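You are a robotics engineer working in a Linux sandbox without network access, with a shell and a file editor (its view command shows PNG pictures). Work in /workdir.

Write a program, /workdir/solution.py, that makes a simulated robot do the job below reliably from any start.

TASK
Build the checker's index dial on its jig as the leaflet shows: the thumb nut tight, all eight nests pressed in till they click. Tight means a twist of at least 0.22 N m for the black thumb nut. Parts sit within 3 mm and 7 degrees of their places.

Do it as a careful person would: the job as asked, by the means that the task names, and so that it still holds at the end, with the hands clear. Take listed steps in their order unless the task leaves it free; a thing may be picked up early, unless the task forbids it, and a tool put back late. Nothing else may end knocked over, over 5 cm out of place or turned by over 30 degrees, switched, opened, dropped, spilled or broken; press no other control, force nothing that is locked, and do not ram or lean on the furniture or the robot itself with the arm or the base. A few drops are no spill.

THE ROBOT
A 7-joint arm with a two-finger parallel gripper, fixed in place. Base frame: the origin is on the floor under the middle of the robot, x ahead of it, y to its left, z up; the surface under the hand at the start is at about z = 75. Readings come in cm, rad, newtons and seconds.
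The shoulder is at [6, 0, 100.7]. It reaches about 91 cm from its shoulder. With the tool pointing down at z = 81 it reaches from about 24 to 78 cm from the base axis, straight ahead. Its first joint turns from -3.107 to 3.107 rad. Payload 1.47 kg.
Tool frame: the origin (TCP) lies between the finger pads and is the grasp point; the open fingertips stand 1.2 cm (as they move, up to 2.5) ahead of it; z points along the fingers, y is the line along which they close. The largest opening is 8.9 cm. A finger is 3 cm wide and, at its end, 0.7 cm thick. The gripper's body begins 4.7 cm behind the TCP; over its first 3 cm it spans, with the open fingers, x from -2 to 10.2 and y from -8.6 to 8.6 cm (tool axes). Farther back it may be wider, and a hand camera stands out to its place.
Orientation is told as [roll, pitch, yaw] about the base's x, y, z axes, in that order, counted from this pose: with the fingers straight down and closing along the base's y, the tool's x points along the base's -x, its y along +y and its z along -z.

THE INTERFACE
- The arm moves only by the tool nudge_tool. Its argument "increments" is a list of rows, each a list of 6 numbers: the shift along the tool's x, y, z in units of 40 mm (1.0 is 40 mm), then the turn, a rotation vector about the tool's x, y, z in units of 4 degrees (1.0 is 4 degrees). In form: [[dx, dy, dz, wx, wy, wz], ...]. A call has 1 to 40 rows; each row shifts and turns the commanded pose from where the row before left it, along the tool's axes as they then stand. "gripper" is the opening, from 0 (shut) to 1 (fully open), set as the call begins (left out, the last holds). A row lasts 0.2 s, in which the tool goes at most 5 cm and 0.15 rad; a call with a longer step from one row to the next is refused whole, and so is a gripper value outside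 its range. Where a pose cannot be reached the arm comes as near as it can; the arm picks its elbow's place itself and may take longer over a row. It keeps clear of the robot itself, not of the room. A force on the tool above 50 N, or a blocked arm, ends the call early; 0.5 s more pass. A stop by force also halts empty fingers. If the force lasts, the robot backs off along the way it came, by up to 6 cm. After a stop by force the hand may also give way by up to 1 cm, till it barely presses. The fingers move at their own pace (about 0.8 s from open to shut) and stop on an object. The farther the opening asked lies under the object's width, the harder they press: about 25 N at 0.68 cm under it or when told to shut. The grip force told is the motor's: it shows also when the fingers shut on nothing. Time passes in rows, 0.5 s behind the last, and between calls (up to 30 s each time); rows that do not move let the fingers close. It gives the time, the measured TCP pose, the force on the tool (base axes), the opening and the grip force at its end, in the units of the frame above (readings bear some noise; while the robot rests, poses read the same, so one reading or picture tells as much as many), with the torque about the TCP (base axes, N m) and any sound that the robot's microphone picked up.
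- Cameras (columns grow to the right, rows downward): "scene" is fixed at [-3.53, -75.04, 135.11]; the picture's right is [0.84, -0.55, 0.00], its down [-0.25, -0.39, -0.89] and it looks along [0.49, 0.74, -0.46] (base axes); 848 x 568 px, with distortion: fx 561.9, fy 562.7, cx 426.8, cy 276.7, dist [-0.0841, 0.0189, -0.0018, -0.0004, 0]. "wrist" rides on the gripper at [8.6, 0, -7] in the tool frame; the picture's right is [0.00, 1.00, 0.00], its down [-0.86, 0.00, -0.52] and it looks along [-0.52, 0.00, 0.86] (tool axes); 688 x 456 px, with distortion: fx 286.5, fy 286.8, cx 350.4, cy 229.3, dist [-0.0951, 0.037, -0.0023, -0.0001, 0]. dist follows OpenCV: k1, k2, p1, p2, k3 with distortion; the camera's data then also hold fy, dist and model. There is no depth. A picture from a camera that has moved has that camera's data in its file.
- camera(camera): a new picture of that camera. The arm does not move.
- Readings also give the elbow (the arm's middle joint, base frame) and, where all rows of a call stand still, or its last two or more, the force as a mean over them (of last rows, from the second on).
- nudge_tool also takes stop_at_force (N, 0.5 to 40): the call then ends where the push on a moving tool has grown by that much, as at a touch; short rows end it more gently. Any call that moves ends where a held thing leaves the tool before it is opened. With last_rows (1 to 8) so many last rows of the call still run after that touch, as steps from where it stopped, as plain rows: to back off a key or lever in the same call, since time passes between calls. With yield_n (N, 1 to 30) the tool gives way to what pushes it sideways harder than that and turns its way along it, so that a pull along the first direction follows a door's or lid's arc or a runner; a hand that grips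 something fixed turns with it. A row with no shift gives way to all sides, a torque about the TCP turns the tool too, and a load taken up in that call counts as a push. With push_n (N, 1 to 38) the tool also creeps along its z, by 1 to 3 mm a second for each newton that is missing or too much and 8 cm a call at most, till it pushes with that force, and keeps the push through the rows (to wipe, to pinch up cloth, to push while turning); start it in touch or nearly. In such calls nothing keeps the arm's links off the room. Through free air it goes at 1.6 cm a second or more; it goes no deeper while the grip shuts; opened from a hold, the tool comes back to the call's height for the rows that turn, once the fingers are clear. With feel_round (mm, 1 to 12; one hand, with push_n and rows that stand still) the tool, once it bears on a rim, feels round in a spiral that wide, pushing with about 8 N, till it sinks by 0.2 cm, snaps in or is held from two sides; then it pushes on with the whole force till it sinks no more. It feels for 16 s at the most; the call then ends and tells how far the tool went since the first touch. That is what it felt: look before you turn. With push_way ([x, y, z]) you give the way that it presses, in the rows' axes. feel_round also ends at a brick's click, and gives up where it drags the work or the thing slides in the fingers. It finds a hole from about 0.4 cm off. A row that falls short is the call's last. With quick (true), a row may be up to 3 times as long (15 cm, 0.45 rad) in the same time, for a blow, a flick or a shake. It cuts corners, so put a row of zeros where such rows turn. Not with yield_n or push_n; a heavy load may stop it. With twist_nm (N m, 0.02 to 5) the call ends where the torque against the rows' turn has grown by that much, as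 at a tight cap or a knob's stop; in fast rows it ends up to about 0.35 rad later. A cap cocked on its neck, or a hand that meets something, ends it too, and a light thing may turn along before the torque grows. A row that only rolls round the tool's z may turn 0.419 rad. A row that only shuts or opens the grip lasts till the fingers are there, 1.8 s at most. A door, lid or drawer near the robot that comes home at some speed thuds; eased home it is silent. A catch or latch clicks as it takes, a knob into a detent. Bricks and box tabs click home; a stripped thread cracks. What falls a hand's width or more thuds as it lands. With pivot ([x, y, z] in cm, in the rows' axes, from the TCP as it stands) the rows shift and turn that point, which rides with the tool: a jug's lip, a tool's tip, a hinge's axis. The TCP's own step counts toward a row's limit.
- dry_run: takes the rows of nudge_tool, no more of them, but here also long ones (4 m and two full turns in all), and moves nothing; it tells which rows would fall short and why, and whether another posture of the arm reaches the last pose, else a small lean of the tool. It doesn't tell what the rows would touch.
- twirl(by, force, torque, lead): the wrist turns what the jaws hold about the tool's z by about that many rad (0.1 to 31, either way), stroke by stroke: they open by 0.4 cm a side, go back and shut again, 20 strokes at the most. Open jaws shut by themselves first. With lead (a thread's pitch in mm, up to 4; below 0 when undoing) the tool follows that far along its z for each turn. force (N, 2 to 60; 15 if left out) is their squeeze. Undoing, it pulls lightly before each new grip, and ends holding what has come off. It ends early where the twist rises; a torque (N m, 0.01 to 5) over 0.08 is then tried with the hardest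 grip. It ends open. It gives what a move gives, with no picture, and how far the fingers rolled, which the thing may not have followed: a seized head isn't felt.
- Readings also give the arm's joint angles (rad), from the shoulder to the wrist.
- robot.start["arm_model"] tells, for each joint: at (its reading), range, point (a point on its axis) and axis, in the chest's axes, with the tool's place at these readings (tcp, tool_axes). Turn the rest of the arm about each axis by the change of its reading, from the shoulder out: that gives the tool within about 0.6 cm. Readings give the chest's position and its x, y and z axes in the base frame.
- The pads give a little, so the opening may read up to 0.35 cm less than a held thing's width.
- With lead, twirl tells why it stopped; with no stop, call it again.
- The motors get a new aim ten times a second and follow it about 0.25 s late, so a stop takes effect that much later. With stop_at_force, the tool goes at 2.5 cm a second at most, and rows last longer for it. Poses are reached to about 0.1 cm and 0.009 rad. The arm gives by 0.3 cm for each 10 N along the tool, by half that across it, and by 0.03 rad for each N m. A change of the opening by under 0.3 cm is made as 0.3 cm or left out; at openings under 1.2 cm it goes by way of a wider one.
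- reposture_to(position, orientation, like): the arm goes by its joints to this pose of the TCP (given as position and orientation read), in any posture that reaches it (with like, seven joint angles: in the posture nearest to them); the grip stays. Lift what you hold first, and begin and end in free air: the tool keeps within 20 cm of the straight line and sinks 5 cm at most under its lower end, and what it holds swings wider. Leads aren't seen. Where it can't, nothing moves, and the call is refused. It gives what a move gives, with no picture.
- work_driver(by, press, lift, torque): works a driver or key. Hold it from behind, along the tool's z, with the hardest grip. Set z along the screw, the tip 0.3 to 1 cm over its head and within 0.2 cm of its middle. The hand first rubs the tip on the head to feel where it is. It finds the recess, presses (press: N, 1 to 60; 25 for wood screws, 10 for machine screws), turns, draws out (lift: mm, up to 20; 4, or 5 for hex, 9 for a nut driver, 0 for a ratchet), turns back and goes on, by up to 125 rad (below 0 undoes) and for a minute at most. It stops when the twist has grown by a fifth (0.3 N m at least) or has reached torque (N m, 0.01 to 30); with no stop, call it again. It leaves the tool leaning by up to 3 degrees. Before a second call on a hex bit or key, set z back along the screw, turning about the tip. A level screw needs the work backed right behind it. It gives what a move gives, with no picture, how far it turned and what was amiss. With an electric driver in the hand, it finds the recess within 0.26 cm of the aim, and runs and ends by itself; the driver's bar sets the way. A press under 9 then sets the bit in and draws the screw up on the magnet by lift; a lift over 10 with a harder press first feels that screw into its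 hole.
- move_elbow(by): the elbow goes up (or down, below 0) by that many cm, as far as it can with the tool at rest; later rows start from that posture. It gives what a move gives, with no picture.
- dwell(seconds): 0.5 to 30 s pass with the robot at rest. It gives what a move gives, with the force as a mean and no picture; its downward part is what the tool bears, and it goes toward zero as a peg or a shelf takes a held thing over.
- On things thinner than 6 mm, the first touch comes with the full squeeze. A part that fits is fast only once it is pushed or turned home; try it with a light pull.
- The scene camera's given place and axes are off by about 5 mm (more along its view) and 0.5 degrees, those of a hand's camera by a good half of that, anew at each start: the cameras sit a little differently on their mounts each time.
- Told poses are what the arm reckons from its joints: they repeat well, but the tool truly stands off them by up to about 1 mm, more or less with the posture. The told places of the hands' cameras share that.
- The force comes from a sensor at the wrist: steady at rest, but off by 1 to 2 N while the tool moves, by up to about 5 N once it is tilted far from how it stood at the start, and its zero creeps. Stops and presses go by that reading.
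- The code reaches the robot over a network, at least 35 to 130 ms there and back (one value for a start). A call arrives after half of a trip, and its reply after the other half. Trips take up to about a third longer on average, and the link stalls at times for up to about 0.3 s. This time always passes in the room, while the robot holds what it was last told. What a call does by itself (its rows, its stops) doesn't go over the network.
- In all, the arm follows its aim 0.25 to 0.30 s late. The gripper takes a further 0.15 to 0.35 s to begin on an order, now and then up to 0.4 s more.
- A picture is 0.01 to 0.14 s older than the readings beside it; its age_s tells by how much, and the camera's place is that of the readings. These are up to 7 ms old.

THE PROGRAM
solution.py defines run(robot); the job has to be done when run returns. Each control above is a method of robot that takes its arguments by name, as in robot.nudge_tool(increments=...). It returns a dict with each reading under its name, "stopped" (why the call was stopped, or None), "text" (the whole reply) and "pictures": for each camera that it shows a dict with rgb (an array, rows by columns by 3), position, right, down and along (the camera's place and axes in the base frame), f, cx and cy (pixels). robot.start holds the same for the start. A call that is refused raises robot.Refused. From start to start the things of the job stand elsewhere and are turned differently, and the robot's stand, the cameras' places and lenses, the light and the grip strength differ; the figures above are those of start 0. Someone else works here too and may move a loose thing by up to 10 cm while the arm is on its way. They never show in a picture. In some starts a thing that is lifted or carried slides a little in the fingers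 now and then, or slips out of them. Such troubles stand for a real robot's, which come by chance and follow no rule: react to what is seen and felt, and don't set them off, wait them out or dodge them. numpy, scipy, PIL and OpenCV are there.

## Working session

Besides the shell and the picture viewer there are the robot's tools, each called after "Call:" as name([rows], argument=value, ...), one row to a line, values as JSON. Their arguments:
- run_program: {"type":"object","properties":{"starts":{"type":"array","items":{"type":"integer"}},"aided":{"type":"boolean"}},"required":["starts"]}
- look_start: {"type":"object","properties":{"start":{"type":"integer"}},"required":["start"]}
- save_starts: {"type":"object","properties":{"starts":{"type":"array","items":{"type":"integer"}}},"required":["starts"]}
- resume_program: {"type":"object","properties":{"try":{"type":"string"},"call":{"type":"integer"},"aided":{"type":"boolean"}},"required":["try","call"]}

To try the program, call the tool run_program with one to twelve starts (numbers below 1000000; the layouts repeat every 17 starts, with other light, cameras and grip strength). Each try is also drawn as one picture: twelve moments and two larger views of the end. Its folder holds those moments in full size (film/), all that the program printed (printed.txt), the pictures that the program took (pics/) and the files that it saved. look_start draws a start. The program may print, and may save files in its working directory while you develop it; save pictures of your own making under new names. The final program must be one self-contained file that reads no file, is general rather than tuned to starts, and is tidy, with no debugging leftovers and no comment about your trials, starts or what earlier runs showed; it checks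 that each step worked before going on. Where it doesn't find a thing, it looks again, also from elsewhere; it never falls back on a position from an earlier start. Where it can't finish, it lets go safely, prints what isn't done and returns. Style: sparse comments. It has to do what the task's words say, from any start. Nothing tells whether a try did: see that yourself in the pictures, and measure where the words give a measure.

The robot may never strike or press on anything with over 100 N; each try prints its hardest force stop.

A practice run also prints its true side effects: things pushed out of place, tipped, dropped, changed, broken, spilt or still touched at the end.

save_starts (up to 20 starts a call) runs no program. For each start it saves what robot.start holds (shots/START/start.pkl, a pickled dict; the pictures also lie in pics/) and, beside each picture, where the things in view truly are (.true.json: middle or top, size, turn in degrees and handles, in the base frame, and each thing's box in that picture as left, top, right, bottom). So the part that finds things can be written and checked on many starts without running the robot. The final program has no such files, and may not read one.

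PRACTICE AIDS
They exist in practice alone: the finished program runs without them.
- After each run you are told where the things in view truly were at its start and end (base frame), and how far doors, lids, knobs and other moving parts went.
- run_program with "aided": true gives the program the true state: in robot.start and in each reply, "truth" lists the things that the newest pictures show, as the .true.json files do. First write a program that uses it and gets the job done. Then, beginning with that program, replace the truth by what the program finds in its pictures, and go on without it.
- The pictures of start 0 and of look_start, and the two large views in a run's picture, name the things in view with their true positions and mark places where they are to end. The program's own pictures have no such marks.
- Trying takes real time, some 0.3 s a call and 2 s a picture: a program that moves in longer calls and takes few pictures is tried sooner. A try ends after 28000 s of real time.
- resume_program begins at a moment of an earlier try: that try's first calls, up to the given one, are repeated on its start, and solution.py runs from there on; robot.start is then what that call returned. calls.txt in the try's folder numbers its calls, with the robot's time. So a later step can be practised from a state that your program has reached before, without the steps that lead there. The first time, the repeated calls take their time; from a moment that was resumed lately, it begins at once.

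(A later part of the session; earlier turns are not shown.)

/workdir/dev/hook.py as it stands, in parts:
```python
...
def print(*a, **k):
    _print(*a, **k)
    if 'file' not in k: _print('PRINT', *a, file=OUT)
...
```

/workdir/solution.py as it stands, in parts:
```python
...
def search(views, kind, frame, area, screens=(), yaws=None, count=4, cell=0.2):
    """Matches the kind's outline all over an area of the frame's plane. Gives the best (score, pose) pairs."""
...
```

```bash
cd /workdir && ls runs/036_start333/pics | grep png | tr '\n' ' '; python - <<'E'
import cv2,glob,re,numpy as np
d='/workdir/runs/036_start333/pics/'
fs=sorted(glob.glob(d+'*_wrist.png'),key=lambda p:int(re.search(r'(\d+)_wrist',p)[1]))
fs=[f for f in fs if 235<=int(re.search(r'(\d+)_wrist',f)[1])<=410]
print([f.split('/')[-1] for f in fs])
E
sed -n 1395,1545p solution.py
```

```text
000_scene.png 000_wrist.png 005_wrist.png 010_wrist.png 015_wrist.png 019_wrist.png 027_wrist.png 033_wrist.png 036_wrist.png 040_wrist.png 045_wrist.png 053_wrist.png 064_wrist.png 076_wrist.png 082_wrist.png 087_wrist.png 092_wrist.png 101_wrist.png 110_wrist.png 115_wrist.png 120_wrist.png 129_wrist.png 144_wrist.png 165_wrist.png 191_wrist.png 201_wrist.png 220_wrist.png 224_wrist.png 232_wrist.png 239_wrist.png 245_wrist.png 249_wrist.png 257_wrist.png 263_wrist.png 271_wrist.png 275_wrist.png 283_wrist.png 302_wrist.png 312_wrist.png 322_wrist.png 324_wrist.png 337_wrist.png 351_wrist.png 356_wrist.png 360_wrist.png 366_wrist.png 370_wrist.png 374_wrist.png 378_wrist.png 387_wrist.png 391_wrist.png 396_wrist.png 404_wrist.png 410_wrist.png 414_wrist.png 420_wrist.png 440_wrist.png 454_wrist.png 465_wrist.png 469_wrist.png 474_wrist.png 489_wrist.png 493_wrist.png 498_wrist.png 505_wrist.png 520_wrist.png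 525_wrist.png 529_wrist.png 535_wrist.png 551_wrist.png 557_wrist.png 561_wrist.png 568_wrist.png 584_wrist.png 590_wrist.png 594_wrist.png 600_wrist.png 616_wrist.png 627_wrist.png 631_wrist.png 638_wrist.png 653_wrist.png 666_wrist.png 670_wrist.png 677_wrist.png 692_wrist.png 698_wrist.png 702_wrist.png 707_wrist.png 723_wrist.png 727_wrist.png 731_wrist.png 742_wrist.png 748_wrist.png ['239_wrist.png', '245_wrist.png', '249_wrist.png', '257_wrist.png', '263_wrist.png', '271_wrist.png', '275_wrist.png', '283_wrist.png', '302_wrist.png', '312_wrist.png', '322_wrist.png', '324_wrist.png', '337_wrist.png', '351_wrist.png', '356_wrist.png', '360_wrist.png', '366_wrist.png', '370_wrist.png', '374_wrist.png', '378_wrist.png', '387_wrist.png', '391_wrist.png', '396_wrist.png', '404_wrist.png', '410_wrist.png']

    def way_closer(self, thing, place):
        """A grasp and a free spot for a thing that is too far off or lies awkwardly."""
        kind, solids, spots = thing.kind, self.solids(but=thing), self.free_spots(thing)
        attitude, grasps = np.eye(4), odd_grasps(thing, solids, self.random)
        if thing.lies:
            attitude[:3, :3] = (pose(pitch=np.pi / 2) if kind is DOWEL else thing.T)[:3, :3]
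            attitude[2, 3] = 0.3 - apply(attitude, kind.rims[:, :3])[:, 2].min()
        elif not thing.stray:
            grasps = [*upright_grasps(kind, LEANS), *grasps]
        for spot, yaw in product(spots[::2], rad([0, 90, 180, 270])):
            cost, state, spot = choose_grasp(thing, pose(*spot, yaw_of(self.jig) + yaw) @ attitude, solids, grasps)
            if cost < np.inf and (choose_turn(Thing(kind, spot), spots, solids) if thing.lies and kind is not DOWEL
                                  else self.direct_way(thing, spot, place)[0][0] < np.inf):
                return state, spot
        raise Trouble('there is no room for the hand')

    def shift(self, thing, state, spot):
        """Moves the thing to the spot and looks how it has come to rest there."""
        self.pick(thing, state)
        if not self.held:
            raise Trouble('the part is not where it was')
        self.set_down(spot)
        merit, thing = self.inspect(thing.kind, spot)
        if merit < 0.33:
            raise Trouble('the part is not where it was set down')
        self.loose.append(thing)
        return thing

    def pick(self, thing, state):
        """Takes the thing and lifts it. Nothing is held after reaching for a dowel that is no longer there."""
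        arm, kind = self.arm, thing.kind
        grasp = inv(thing.T) @ tool_pose(state)
        width = span(kind, grasp)
        self.set_jaws(width + PLAY)
        self.travel(above(state, HOVER))
        if not thing.stray:
            self.sight(thing)
        state = state_of(thing.T @ grasp)
        reached = arm.move(above(state, 4.5)) and arm.move(state, 0.3, stop_at_force=5)
        if reached and kind is DOWEL and thing.lies:
            reached = arm.move(above(state, -0.5), 0.05, stop_at_force=4)
        if not reached:
            if not thing.stray or arm.state[2] > state[2] + 0.25:
                raise Trouble('the fingers met something')
            arm.move(above(arm.aim, 0.1))
        arm.grip(width - 0.8)
        if kind is DOWEL and arm.gap < 0.3:
            self.release()
            self.astray |= thing.stray
            self.loose.remove(thing)
            return
        T, share, screens = thing.T, 1, self.screens()
        hidden = any(s.hides(apply(arm.tool, arm.lens), apply(T, kind.level * UP)) for s in screens)
        if not (hidden or thing.stray or kind is DOWEL):
            T, share = fit([arm.picture()], kind, T, (0.1, 0.1, 0, 0, 0, 0.05 * bool(kind.period)), (6, 3, 2), screens)
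        if abs(arm.gap - width) > 0.4 or share < 0.4:
            raise Trouble('the fingers did not close on the part')
        self.loose.remove(thing)
        self.held, self.origin, self.astray = Thing(kind, inv(arm.tool) @ T), replace(thing, T=T), True
        self.held.T[1, 3] -= self.held.middle[1]
        if kind is NUT and norm((T - self.jig)[:2, 3]) < 0.6:
            self.unscrew()
        if not (arm.move(above(arm.aim, 2.5), 0.5, stop_at_force=20) and arm.move(above(arm.aim, HOVER - 2.5), 2)):
            raise Trouble('the part could not be lifted')

    def sight(self, thing):
        """Takes a close picture of the thing and corrects its pose."""
        views, screens = [self.arm.picture()], self.screens()
        base = thing
        if thing.kind is DOWEL:
            base = next(other for other in self.loose if other.kind is BLOCK)
        kind, half = base.kind, base.kind.radius + 1.5
        yaws = rad([-6, 0, 6] if kind.period else [0])
        guesses = [base.T, search(views, kind, base.T, (-half, half, -half, half), screens, yaws, 1, 0.1)[0][1]]
        spread = 0.4, 0.4, 0, 0, 0, 0.08 * bool(kind.period)
        fits = [fit(views, kind, guess, spread, (6, 4, 3, 2), screens) for guess in guesses]
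        T, share = max(fits, key=lambda hit: hit[1])
        if share < 0.55 or kind is DIAL and abs(yaw_of(inv(T) @ dial_by_its_dowel_holes(views, T))) > 0.1:
            raise Trouble('the part is not where it was')
        thing.T, base.T = T @ inv(base.T) @ thing.T, T

    def check_grip(self):
        """Looks at the held thing and follows it if it has slid in the fingers."""
        arm = self.arm
        if not self.holding():
            raise Trouble('the part slipped out of the fingers')
        if tilt_of(arm.tool @ self.held.T) > rad(5):
            return
        T, share = pose_in_hand(arm.picture(), self.held.kind, arm.tool @ self.held.T)
        if share > 0.5:
            self.held.T = inv(arm.tool) @ T
            self.held.T[1, 3] = 0

    # -- setting

    def goal_for(self, place):
        return state_of(place @ inv(self.held.T))

    def hover(self, place, least=CARRY):
        self.travel(above(self.goal_for(place), max(least - place[2, 3], HOVER)))
        self.check_grip()
        return self.goal_for(place)

    def insert(self, place, entry):
        lowest = self.goal_for(place)[2] + self.held.kind.drop
        for _ in range(3):
            goal = self.hover(place)
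            self.arm.move(above(goal, entry + 0.6), 2)
            if self.slide_home(goal, max(lowest - goal[2], 0) if self.held.kind.drop else 0):
                return
            self.draw_out()
        raise Trouble('the part does not go in')

    def lower(self, height):
        self.arm.move(np.r_[self.arm.aim[:2], height, self.arm.aim[3:]], 0.1, stop_at_force=6)

    def slide_home(self, goal, drop):
        """Lowers the held thing till it is that far over its seat, and feels for the way in wherever it catches."""
        arm = self.arm
        for _ in range(3):
            start = arm.state[2]
            self.lower(goal[2] + (drop or -0.7))
            if self.holding() and arm.state[2] > goal[2] + drop + 0.2:
                arm.press(14, feel_round=4)
            off = arm.state - goal
            if not self.holding() or norm(off[:2]) > 0.6:
                return False
            if off[2] < drop + 0.2:
                return off[2] > -0.6
            if arm.state[2] > start - 0.3:
                return False
        return False

    def touch(self, kind, place, entry):
        """Lowers the shut fingertips on the part's top. Gives how far over its seat they meet it."""
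        arm = self.arm
        self.set_jaws(0)
        top = raised(place, kind.level + fingertip(0))
        tools = [top @ tool_pose([0, 0, 0, yaw, 0, 0]) @ pose(offset)
                 for yaw in rad(np.arange(0, 360, 15)) for offset in kind.offsets]
        cost, states = awkwardness(tools, 0, self.solids())
        goal = states[np.argmin(cost + 0.2 * effort(states, arm.aim))]
        self.travel(above(goal, HOVER))
        arm.move(above(goal, entry + 0.7), 2)
        self.lower(goal[2] - 0.8)
        return arm.state[2] - goal[2]

    def click_in(self, place):
        """Presses on the nest till it clicks."""
        arm = self.arm
```

```bash
cd /workdir && python - <<'E'
import cv2,glob,re,numpy as np
d='/workdir/runs/036_start41/pics/'
fs=sorted(glob.glob(d+'*_wrist.png'),key=lambda p:int(re.search(r'(\d+)_wrist',p)[1]))[-9:]
ims=[]
for f in fs:
    im=cv2.resize(cv2.imread(f),None,fx=.85,fy=.85,interpolation=cv2.INTER_AREA); cv2.putText(im,f.split('/')[-1][:3],(5,25),0,.9,(0,255,255),2); ims.append(im)
cv2.imwrite('/workdir/dev/o.png',np.vstack([np.hstack(ims[k:k+3]) for k in range(0,9,3)]))
E
```

```text
(no output)
```

View /workdir/dev/o.png

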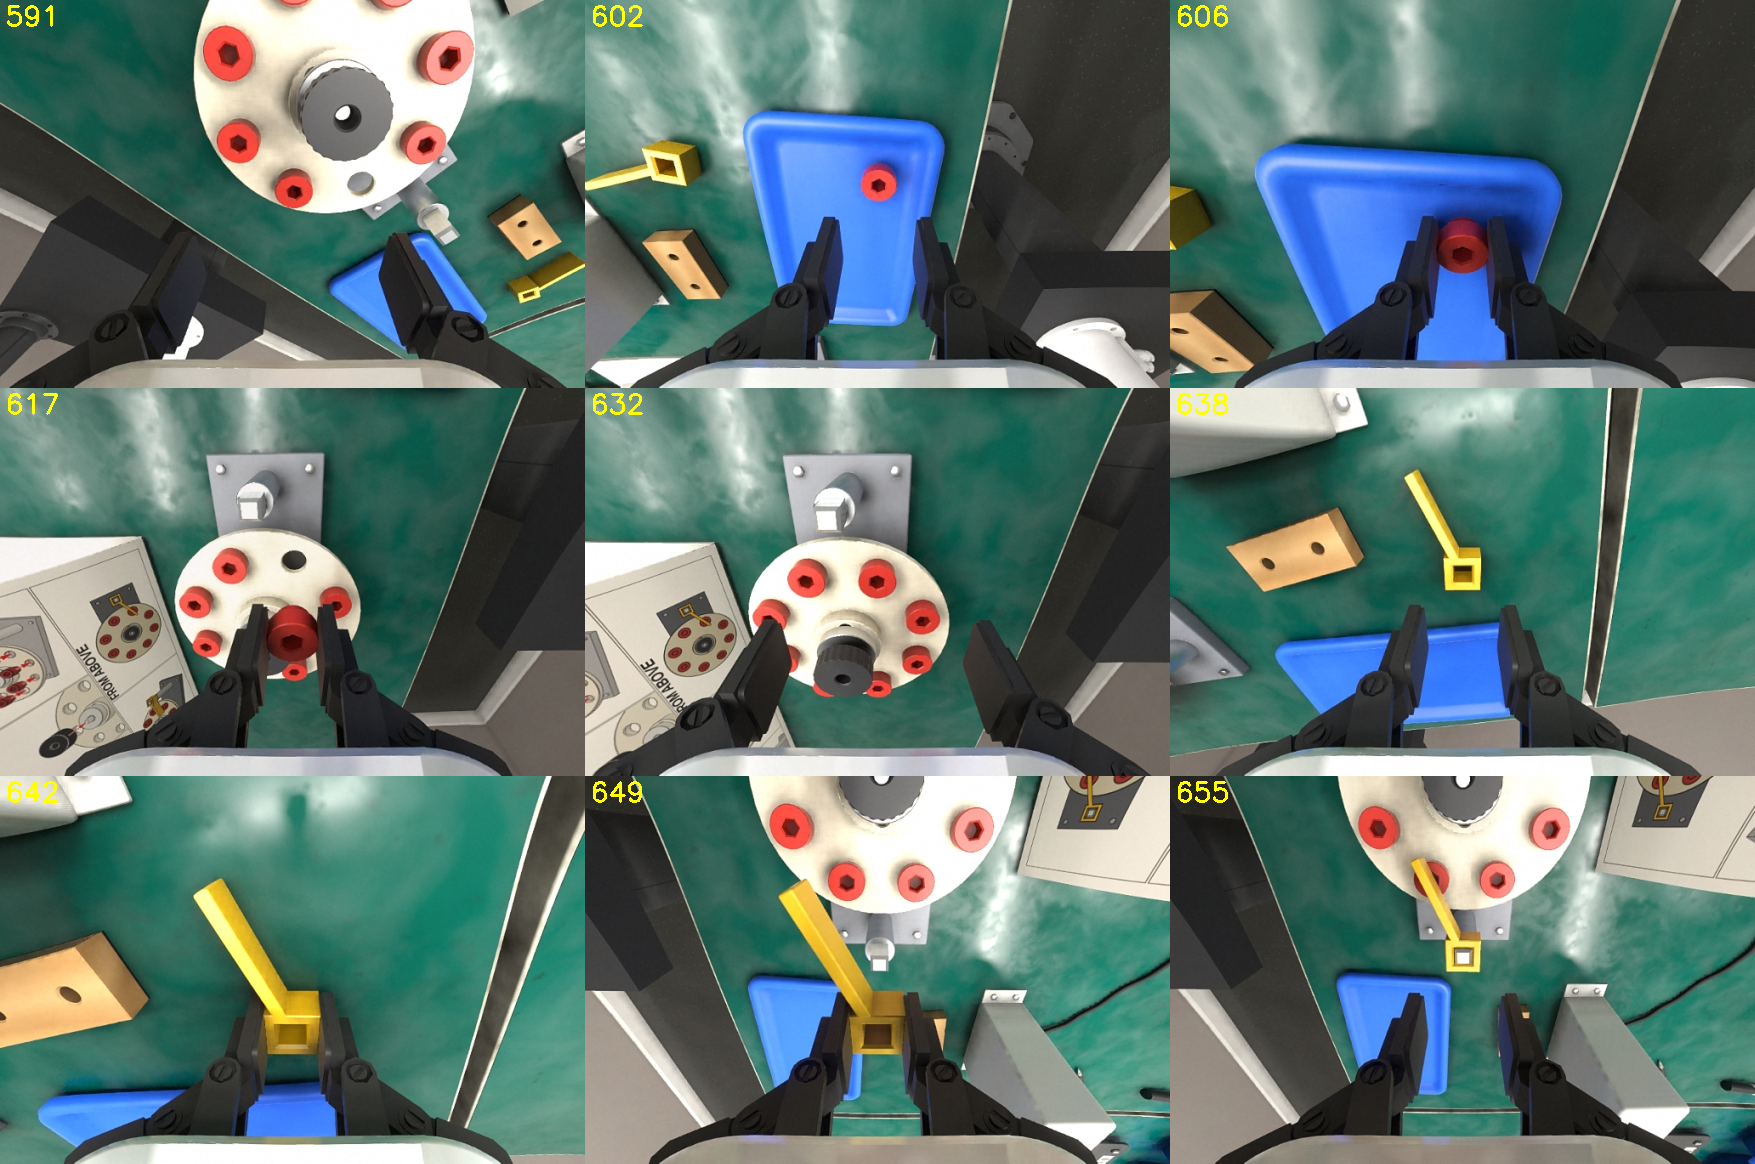

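```bash
cd /workdir && python - <<'E'
import cv2,glob,re,numpy as np
d='/workdir/runs/036_start333/pics/'
fs=sorted(glob.glob(d+'*_wrist.png'),key=lambda p:int(re.search(r'(\d+)_wrist',p)[1]))
fs=[f for f in fs if 220<=int(re.search(r'(\d+)_wrist',f)[1])<=414]
ims=[]
for f in fs:
    im=cv2.resize(cv2.imread(f),None,fx=.47,fy=.47,interpolation=cv2.INTER_AREA); cv2.putText(im,f.split('/')[-1][:3],(5,25),0,.9,(0,255,255),2); ims.append(im)
while len(ims)%6: ims.append(0*ims[0])
cv2.imwrite('/workdir/dev/o.png',np.vstack([np.hstack(ims[k:k+6]) for k in range(0,len(ims),6)]))
E
sed -n 215,420p runs/036_start333/calls.txt | awk '{printf "%s:%s:%s  ", $1,$2,substr($4,1,5)}'; sed -n 1612,1674p solution.py
```

```text
215:359.4:nudge  216:359.4:camer  217:361.3:nudge  218:362.5:nudge  219:364.0:nudge  220:365.4:nudge  221:366.9:nudge  222:368.1:repos  223:368.2:camer  224:369.4:nudge  225:375.9:nudge  226:377.1:nudge  227:378.5:nudge  228:379.5:nudge  229:379.6:camer  230:381.0:nudge  231:382.6:nudge  232:384.0:nudge  233:385.2:repos  234:386.6:nudge  235:387.7:repos  236:387.8:camer  237:388.7:nudge  238:392.5:nudge  239:393.7:nudge  240:393.8:camer  241:395.6:nudge  242:396.8:nudge  243:398.3:nudge  244:399.7:nudge  245:400.9:repos  246:402.5:nudge  247:403.6:repos  248:403.7:camer  249:405.3:nudge  250:409.7:nudge  251:415.3:nudge  252:416.3:nudge  253:418.3:nudge  254:471.9:twirl  255:526.4:twirl  256:557.4:twirl  257:558.6:nudge  258:560.7:nudge  259:561.5:nudge  260:563.3:nudge  261:564.9:nudge  262:566.3:nudge  263:566.4:camer  264:568.0:nudge  265:570.2:nudge  266:572.3:repos  267:573.7:nudge  268:574.9:repos  269:576.1:repos  270:577.3:repos  271:578.5:repos  272:579.6:repos  273:579.7:camer  274:581.0:repos  275:582.2:repos  276:583.4:repos  277:584.5:repos  278:585.7:repos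  279:586.9:nudge  280:588.1:repos  281:589.5:nudge  282:589.5:camer  283:591.4:nudge  284:591.5:camer  285:592.8:nudge  286:594.1:repos  287:595.5:nudge  288:596.7:repos  289:597.9:nudge  290:599.0:repos  291:600.1:repos  292:601.2:repos  293:602.3:repos  294:603.4:repos  295:604.7:nudge  296:605.9:repos  297:605.9:camer  298:607.4:nudge  299:609.6:nudge  300:610.8:repos  301:612.2:nudge  302:613.6:nudge  303:615.7:repos  304:616.9:repos  305:618.1:repos  306:619.4:repos  307:620.6:repos  308:622.0:nudge  309:623.2:repos  310:623.3:camer  311:639.9:nudge  312:641.5:nudge  313:642.5:repos  314:644.1:nudge  315:644.1:camer  316:645.6:nudge  317:647.1:nudge  318:648.5:nudge  319:648.5:camer  320:650.1:nudge  321:651.5:nudge  322:652.9:nudge  323:653.7:nudge  324:653.8:camer  325:655.3:nudge  326:656.7:nudge  327:658.1:nudge  328:658.2:camer  329:659.7:nudge  330:661.1:nudge  331:662.5:nudge  332:662.6:camer  333:664.2:nudge  334:665.8:nudge  335:666.9:repos  336:667.0:camer  337:669.2:nudge  338:670.4:nudge  339:672.4:repos  340:674.4:nudge  341:676.3:repos  342:677.5:nudge  343:678.7:nudge  344:679.8:repos  345:679.8:camer  346:681.1:nudge  347:682.7:nudge  348:684.1:nudge  349:684.1:camer  350:685.6:nudge  351:687.0:nudge  352:688.3:nudge  353:688.4:camer  354:689.9:nudge  355:691.5:nudge  356:693.1:nudge  357:694.3:repos  358:696.0:nudge  359:697.1:repos  360:699.6:nudge  361:699.7:camer  362:731.9:nudge  363:733.3:nudge  364:734.7:nudge  365:736.0:repos  366:736.0:camer  367:737.8:nudge  368:739.2:nudge  369:740.6:nudge  370:740.7:camer  371:743.3:nudge  372:744.6:repos  373:746.0:nudge  374:747.4:nudge  375:748.6:repos  376:748.6:camer  377:755.2:nudge  378:756.8:nudge  379:758.5:nudge  380:759.6:repos  381:761.2:nudge  382:762.8:nudge  383:763.8:nudge  384:767.6:nudge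  385:769.3:nudge  386:836.9:twirl  387:894.1:twirl  388:942.3:twirl  389:944.1:nudge  390:945.4:nudge  391:946.4:repos  392:948.0:nudge  393:948.1:camer  394:949.4:nudge  395:953.3:nudge  396:959.0:nudge  397:960.0:nudge  398:961.9:nudge  399:1015.1:twirl  400:1070.7:twirl  401:1099.3:twirl  402:1112.2:twirl  403:1113.6:nudge  404:1114.7:nudge  405:1114.8:camer  406:1116.5:nudge  407:1118.5:nudge  408:1120.4:repos  409:1121.5:repos  410:1122.5:repos  411:1123.6:repos  412:1124.7:repos  413:1126.0:nudge  414:1127.2:repos  415:1127.2:camer  416:1128.1:nudge  417:1131.9:nudge  418:1133.7:nudge  419:1133.8:camer  420:1135.6:nudge  
    def put_back(self):
        """Frees the hand: what it holds goes back to where it came from."""
        if self.holding():
            self.draw_out()
            self.set_down(self.origin.T)
            self.loose.append(self.origin)
            self.astray = self.origin.stray
        else:
            self.held = None
            self.arm.grip(min(self.arm.gap + PLAY, FULL_OPENING))
            self.draw_out()

    def confirm(self, kind, place):
        """Checks that the part sits at its place: a dowel by touch, a nest by its click, and all in a picture."""
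        if kind is NEST and 'snap' not in self.arm.sounds:
            self.click_in(place)
        if kind is DOWEL:
            there = abs(self.touch(DOWEL, place, 2.4)) < 0.35
            self.draw_out()
        else:
            there = (kind is not NEST or 'snap' in self.arm.sounds) and self.seen_at(kind, place)
        if there:
            self.fixed.append(Thing(kind, place))
            if kind in (NUT, NEST):
                self.follow_dial(self.arm.view)
        return there

    def seen_at(self, kind, place):
        points = apply(place, kind.top[:, :3])
        screens = [s.grown(-0.05) for thing in self.fixed for s in thing.solids()]
        view = self.arm.picture()
        for again in range(3):
            if again or view.sees(points, screens).mean() < 0.6:
                eye = view.T[:3, 3]
                view = self.look(points.mean(0), 20, lambda v: v.sees(points, screens).mean()
                                 * min(norm(v.T[:3, 3] - eye) / 15, 1) ** bool(again)) or view
            spread = 0.03, 0.03, 0.3, 0, 0, 0.03 * bool(kind.period)
            T, share = fit([view], kind, place, spread, (5, 3, 2), screens)
            if share > 0.6 and norm((T - place)[:2, 3]) < 0.5 and -0.65 < (T - place)[2, 3] < 0.4:
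                return True
        return False

    def follow_dial(self, view):
        """The dial has some play on its dowels: its empty holes tell how it is turned now."""
        dial = next(thing for thing in self.fixed if thing.kind is DIAL)
        points = apply(dial.T, DIAL.outline[:, :3])
        bare = np.min([s.gap(points) for t in self.fixed if t.kind in (NEST, CLAMP_RING) for s in t.solids()], 0) > 0.2
        T, share = fit([view], replace(DIAL, outline=DIAL.outline[bare]), dial.T, (0.05, 0.05, 0, 0, 0, 0.02),
                       (6, 3, 2), self.screens())
        if share > 0.6:
            dial.T = T


def run(robot):
    job = Job(robot)
    try:
        job.build()
    except (GiveUp, robot.Refused) as reason:
        print(f'Stopping: {reason}')
    finally:
        job.stand_down()
        print('Not done: ' + '; '.join(step.title for step in job.left) if job.left else 'The index dial is built.')
```

View /workdir/dev/o.png

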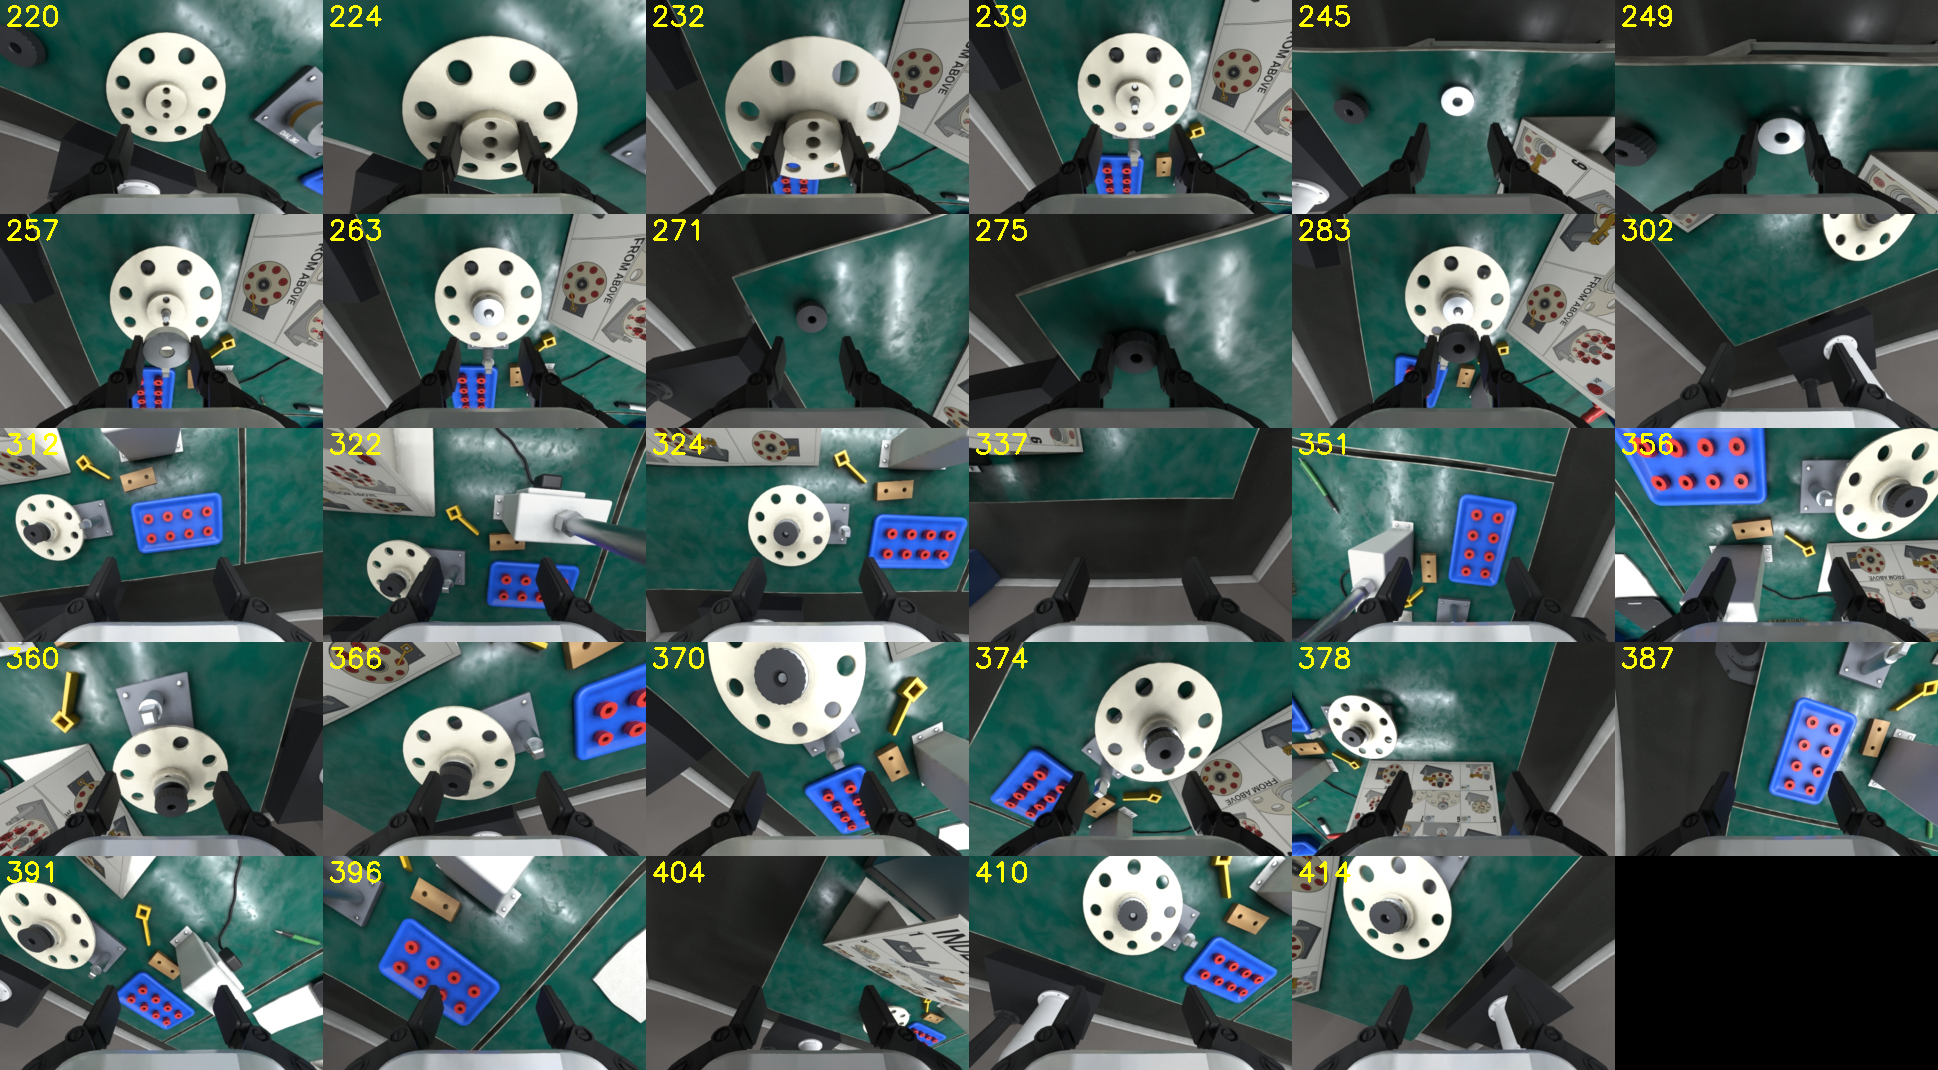

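```bash
cd /workdir && grep -n "def twirl" -A14 solution.py; cat > solution.py <<'E'
def run(robot):
    print(robot.start['stopped'])
    print(robot.start['text'])
E
```

```text
737:    def twirl(self, angle, torque):
738-        self.call('twirl', by=angle, force=15, torque=torque, lead=np.sign(angle) * THREAD_LEAD)
739-        self.aim = self.state.copy()
740-
741-    def glide(self, goal, step=4.5):
742-        """A long move in stages, between which the drifting elbow is brought back."""
743-        self.straighten()
744-        for state in np.linspace(self.aim, goal, int(effort(self.aim, goal)) + 2)[1:]:
745-            if not self.move(state, step):
746-                return False
747-            self.straighten()
748-        return True
749-
750-    def straighten(self):
751-        """Brings the elbow into the arm's upright plane, in steps so small that the tool hardly stirs."""
```

Call:
resume_program(try="036_start333", call=256)

```text
start 333: the program ran to its end; ended at 557 s after 0 calls; force stops 0; side effects: none; picture: runs/037_start333/film.png
truly, at the start (base frame, cm): bronze thrust ring middle [35.8, -18.8, 75.5], turned -144.0 degrees; dial hub middle [52.6, 17.5, 76.2], turned -90.0 degrees; index dial middle [35.4, 8.9, 76.1], turned 31.0 degrees; steel clamp ring middle [47.9, 28.2, 75.5], turned -11.0 degrees; steel dowel middle [52.9, -32.5, 77.4], turned -84.0 degrees; steel dowel middle [53.4, -36.9, 77.4], turned -84.0 degrees; yellow reject gate middle [57.3, -24.1, 76.0], turned 26.0 degrees; red nest middle [37.5, -35.4, 76.3], turned -91.0 degrees; red nest middle [37.4, -40.6, 76.3], turned -91.0 degrees; red nest middle [37.3, -45.8, 76.3], turned -91.0 degrees; red nest middle [37.1, -51.0, 76.3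], turned -91.0 degrees; red nest middle [42.9, -35.5, 76.3], turned -91.0 degrees; red nest middle [42.8, -40.7, 76.3], turned -91.0 degrees; red nest middle [42.7, -45.9, 76.3], turned -91.0 degrees; red nest middle [42.5, -51.1, 76.3], turned -91.0 degrees; black thumb nut middle [32.6, 27.2, 76.1], turned 160.0 degrees
truly, at the end (base frame, cm): bronze thrust ring middle [44.8, -11.0, 77.5], turned -146.0 degrees; index dial middle [44.8, -11.0, 81.5], turned 90.0 degrees; steel clamp ring middle [44.8, -10.9, 83.1], turned -12.0 degrees; steel dowel middle [44.8, -12.9, 79.9], turned 2.0 degrees; yellow reject gate middle [57.3, -24.1, 76.0], turned 26.0 degrees; red nest middle [37.5, -35.4, 76.3], turned -91.0 degrees; red nest middle [37.4, -40.6, 76.3], turned -91.0 degrees; red nest middle [37.3, -45.8, 76.3], turned -91.0 degrees; red nest middle [37.1, -51.0, 76.3], turned -91.0 degrees; red nest middle [42.9, -35.5, 76.3], turned -91.0 degrees; red nest middle [42.8, -40.7, 76.3], turned -91.0 degrees; red nest middle [42.7, -45.9, 76.3], turned -91.0 degrees; red nest middle [42.5, -51.1, 76.3], turned -91.0 degrees; black thumb nut middle [44.8, -11.0, 84.7], turned 116.0 degrees; leaflet middle [67.7, 4.0, 88.3], turned -90.0 degrees; dowel holder middle [53.1, -34.7, 75.9], turned -84.0 degrees
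the grip shut on nothing
t: 557.4
position: [45.08, -10.98, 88.24]
orientation: [0.023, -0.002, 1.756]
ft_force: [-0.3, 0.0, -0.3]
mean force: [-0.22, 0.2, 0.39]
wrist_torque: [0.02, -0.03, 0.0]
finger_gap: 0.0
gripper_force: 21.0
joint angles: [-0.195, -0.079, -0.073, 2.384, -0.019, 0.857, 1.129]
elbow: [8.8, -1.01, 130.32]
chest position: [0.0, 0.02, 100.7]
chest axes: [[1.0, 0.0, 0.0], [0.0, 1.0, 0.0], [0.0, 0.0, 1.0]]
fingers rolled: 4.677
strokes: 3
stopped: the grip shut on nothing
```

Call:
resume_program(try="036_start333", call=255)

```text
start 333: the program ran to its end; ended at 526 s after 0 calls; force stops 0; side effects: none; picture: runs/038_start333/film.png
truly, at the start (base frame, cm): bronze thrust ring middle [35.8, -18.8, 75.5], turned -144.0 degrees; dial hub middle [52.6, 17.5, 76.2], turned -90.0 degrees; index dial middle [35.4, 8.9, 76.1], turned 31.0 degrees; steel clamp ring middle [47.9, 28.2, 75.5], turned -11.0 degrees; steel dowel middle [52.9, -32.5, 77.4], turned -84.0 degrees; steel dowel middle [53.4, -36.9, 77.4], turned -84.0 degrees; yellow reject gate middle [57.3, -24.1, 76.0], turned 26.0 degrees; red nest middle [37.5, -35.4, 76.3], turned -91.0 degrees; red nest middle [37.4, -40.6, 76.3], turned -91.0 degrees; red nest middle [37.3, -45.8, 76.3], turned -91.0 degrees; red nest middle [37.1, -51.0, 76.3], turned -91.0 degrees; red nest middle [42.9, -35.5, 76.3], turned -91.0 degrees; red nest middle [42.8, -40.7, 76.3], turned -91.0 degrees; red nest middle [42.7, -45.9, 76.3], turned -91.0 degrees; red nest middle [42.5, -51.1, 76.3], turned -91.0 degrees; black thumb nut middle [32.6, 27.2, 76.1], turned 160.0 degrees
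truly, at the end (base frame, cm): bronze thrust ring middle [44.8, -11.0, 77.5], turned -146.0 degrees; index dial middle [44.8, -11.0, 81.5], turned 90.0 degrees; steel clamp ring middle [44.8, -10.9, 83.1], turned -12.0 degrees; yellow reject gate middle [57.3, -24.1, 76.0], turned 26.0 degrees; red nest middle [37.5, -35.4, 76.3], turned -91.0 degrees; red nest middle [37.4, -40.6, 76.3], turned -91.0 degrees; red nest middle [37.3, -45.8, 76.3], turned -91.0 degrees; red nest middle [37.1, -51.0, 76.3], turned -91.0 degrees; red nest middle [42.9, -35.5, 76.3], turned -91.0 degrees; red nest middle [42.8, -40.7, 76.3], turned -91.0 degrees; red nest middle [42.7, -45.9, 76.3], turned -91.0 degrees; red nest middle [42.5, -51.1, 76.3], turned -91.0 degrees; black thumb nut middle [44.8, -11.0, 84.8], turned 46.0 degrees; leaflet middle [67.7, 4.0, 88.3], turned -90.0 degrees; dowel holder middle [53.1, -34.7, 75.9], turned -84.0 degrees; nest tray middle [40.0, -43.2, 75.7], turned -91.0 degrees
None
t: 526.4
position: [44.83, -10.97, 87.99]
orientation: [0.007, -0.017, 2.599]
ft_force: [-0.1, 0.2, -0.3]
mean force: [-0.28, 0.13, -0.33]
wrist_torque: [-0.02, -0.02, 0.0]
finger_gap: 6.19
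gripper_force: 0.0
joint angles: [-0.164, -0.084, -0.11, 2.4, -0.016, 0.843, 0.281]
elbow: [8.6, -1.01, 130.32]
chest position: [0.0, 0.02, 100.7]
chest axes: [[1.0, 0.0, 0.0], [0.0, 1.0, 0.0], [0.0, 0.0, 1.0]]
fingers rolled: 12.008
strokes: 6
```

Call:
resume_program(try="036_start333", call=253)

```text
start 333: the program ran to its end; ended at 418 s after 0 calls; force stops 0; side effects: id knob is still touched; picture: runs/039_start333/film.png
truly, at the start (base frame, cm): bronze thrust ring middle [35.8, -18.8, 75.5], turned -144.0 degrees; dial hub middle [52.6, 17.5, 76.2], turned -90.0 degrees; index dial middle [35.4, 8.9, 76.1], turned 31.0 degrees; steel clamp ring middle [47.9, 28.2, 75.5], turned -11.0 degrees; steel dowel middle [52.9, -32.5, 77.4], turned -84.0 degrees; steel dowel middle [53.4, -36.9, 77.4], turned -84.0 degrees; yellow reject gate middle [57.3, -24.1, 76.0], turned 26.0 degrees; red nest middle [37.5, -35.4, 76.3], turned -91.0 degrees; red nest middle [37.4, -40.6, 76.3], turned -91.0 degrees; red nest middle [37.3, -45.8, 76.3], turned -91.0 degrees; red nest middle [37.1, -51.0, 76.3], turned -91.0 degrees; red nest middle [42.9, -35.5, 76.3], turned -91.0 degrees; red nest middle [42.8, -40.7, 76.3], turned -91.0 degrees; red nest middle [42.7, -45.9, 76.3], turned -91.0 degrees; red nest middle [42.5, -51.1, 76.3], turned -91.0 degrees; black thumb nut middle [32.6, 27.2, 76.1], turned 160.0 degrees
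truly, at the end (base frame, cm): bronze thrust ring middle [44.8, -11.0, 77.5], turned -146.0 degrees; index dial middle [44.8, -11.0, 81.5], turned 90.0 degrees; steel clamp ring middle [44.8, -10.9, 83.1], turned -12.0 degrees; steel dowel middle [44.8, -12.9, 79.9], turned 2.0 degrees; yellow reject gate middle [57.3, -24.1, 76.0], turned 26.0 degrees; red nest middle [37.5, -35.4, 76.3], turned -91.0 degrees; red nest middle [37.4, -40.6, 76.3], turned -91.0 degrees; red nest middle [37.3, -45.8, 76.3], turned -91.0 degrees; red nest middle [37.1, -51.0, 76.3], turned -91.0 degrees; red nest middle [42.9, -35.5, 76.3], turned -91.0 degrees; red nest middle [42.8, -40.7, 76.3], turned -91.0 degrees; red nest middle [42.7, -45.9, 76.3], turned -91.0 degrees; red nest middle [42.5, -51.1, 76.3], turned -91.0 degrees; black thumb nut middle [44.8, -11.0, 85.4], turned -13.0 degrees; leaflet middle [67.7, 4.0, 88.3], turned -90.0 degrees; dowel holder middle [53.1, -34.7, 75.9], turned -84.0 degrees
stopped in row 7: the force on the tool changed by as much as was asked; the commanded pose now lies on the row's line, as far along as the tool got
t: 418.3
position: [44.84, -10.95, 88.44]
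orientation: [0.018, 0.0, 1.473]
ft_force: [-0.4, 0.2, -1.1]
wrist_torque: [-0.03, -0.03, 0.0]
finger_gap: 4.16
gripper_force: 18.9
joint angles: [-0.379, -0.093, 0.105, 2.395, 0.007, 0.855, 1.388]
elbow: [8.49, -0.41, 130.4]
joints allow a turn about the tool's z of: [1.571, -4.363]
chest position: [0.0, 0.02, 100.7]
chest axes: [[1.0, 0.0, 0.0], [0.0, 1.0, 0.0], [0.0, 0.0, 1.0]]
stopped in row 7: the force on the tool changed by as much as was asked; the commanded pose now lies on the row's line, as far along as the tool got
```

Call:
resume_program(try="036_start333", call=402)

```text
start 333: the program ran to its end; ended at 1112 s after 0 calls; force stops 0; side effects: none; picture: runs/040_start333/film.png
truly, at the start (base frame, cm): bronze thrust ring middle [35.8, -18.8, 75.5], turned -144.0 degrees; dial hub middle [52.6, 17.5, 76.2], turned -90.0 degrees; index dial middle [35.4, 8.9, 76.1], turned 31.0 degrees; steel clamp ring middle [47.9, 28.2, 75.5], turned -11.0 degrees; steel dowel middle [52.9, -32.5, 77.4], turned -84.0 degrees; steel dowel middle [53.4, -36.9, 77.4], turned -84.0 degrees; yellow reject gate middle [57.3, -24.1, 76.0], turned 26.0 degrees; red nest middle [37.5, -35.4, 76.3], turned -91.0 degrees; red nest middle [37.4, -40.6, 76.3], turned -91.0 degrees; red nest middle [37.3, -45.8, 76.3], turned -91.0 degrees; red nest middle [37.1, -51.0, 76.3], turned -91.0 degrees; red nest middle [42.9, -35.5, 76.3], turned -91.0 degrees; red nest middle [42.8, -40.7, 76.3], turned -91.0 degrees; red nest middle [42.7, -45.9, 76.3], turned -91.0 degrees; red nest middle [42.5, -51.1, 76.3], turned -91.0 degrees; black thumb nut middle [32.6, 27.2, 76.1], turned 160.0 degrees
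truly, at the end (base frame, cm): bronze thrust ring middle [44.8, -11.0, 77.5], turned -146.0 degrees; index dial middle [44.8, -11.0, 81.5], turned 90.0 degrees; steel clamp ring middle [44.8, -10.9, 83.1], turned -12.0 degrees; steel dowel middle [44.8, -12.9, 79.9], turned 2.0 degrees; yellow reject gate middle [57.3, -24.1, 76.0], turned 26.0 degrees; red nest middle [37.5, -35.4, 76.3], turned -91.0 degrees; red nest middle [37.4, -40.6, 76.3], turned -91.0 degrees; red nest middle [37.3, -45.8, 76.3], turned -91.0 degrees; red nest middle [37.1, -51.0, 76.3], turned -91.0 degrees; red nest middle [42.9, -35.5, 76.3], turned -91.0 degrees; red nest middle [42.8, -40.7, 76.3], turned -91.0 degrees; red nest middle [42.7, -45.9, 76.3], turned -91.0 degrees; red nest middle [42.5, -51.1, 76.3], turned -91.0 degrees; black thumb nut middle [44.8, -11.0, 84.7], turned 137.0 degrees; leaflet middle [67.7, 4.0, 88.3], turned -90.0 degrees; dowel holder middle [53.1, -34.7, 75.9], turned -84.0 degrees
truly, parts that move: checker fan turns from 0 (shut) to 360 (open) degrees: 0 at the start, 0 to 0 on the way, 0 at the end
the twist at the wrist rose to the torque asked for
t: 1112.2
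position: [44.81, -10.92, 86.34]
orientation: [0.007, 0.021, 1.626]
ft_force: [-0.1, -0.1, -0.4]
mean force: [-0.05, 0.25, -0.37]
wrist_torque: [0.0, -0.01, 0.0]
finger_gap: 6.05
gripper_force: 0.0
joint angles: [-0.201, -0.065, -0.065, 2.438, -0.038, 0.768, 1.278]
elbow: [9.2, -1.01, 130.32]
chest position: [0.0, 0.02, 100.7]
chest axes: [[1.0, 0.0, 0.0], [0.0, 1.0, 0.0], [0.0, 0.0, 1.0]]
fingers rolled: 0.0
strokes: 2
stopped: the twist at the wrist rose to the torque asked for
```

```bash
cd /workdir && cp dev/final_v1.py solution.py && python -c "import ast;ast.parse(open('solution.py').read())" && wc -l solution.py
```

```text
1674 solution.py
```

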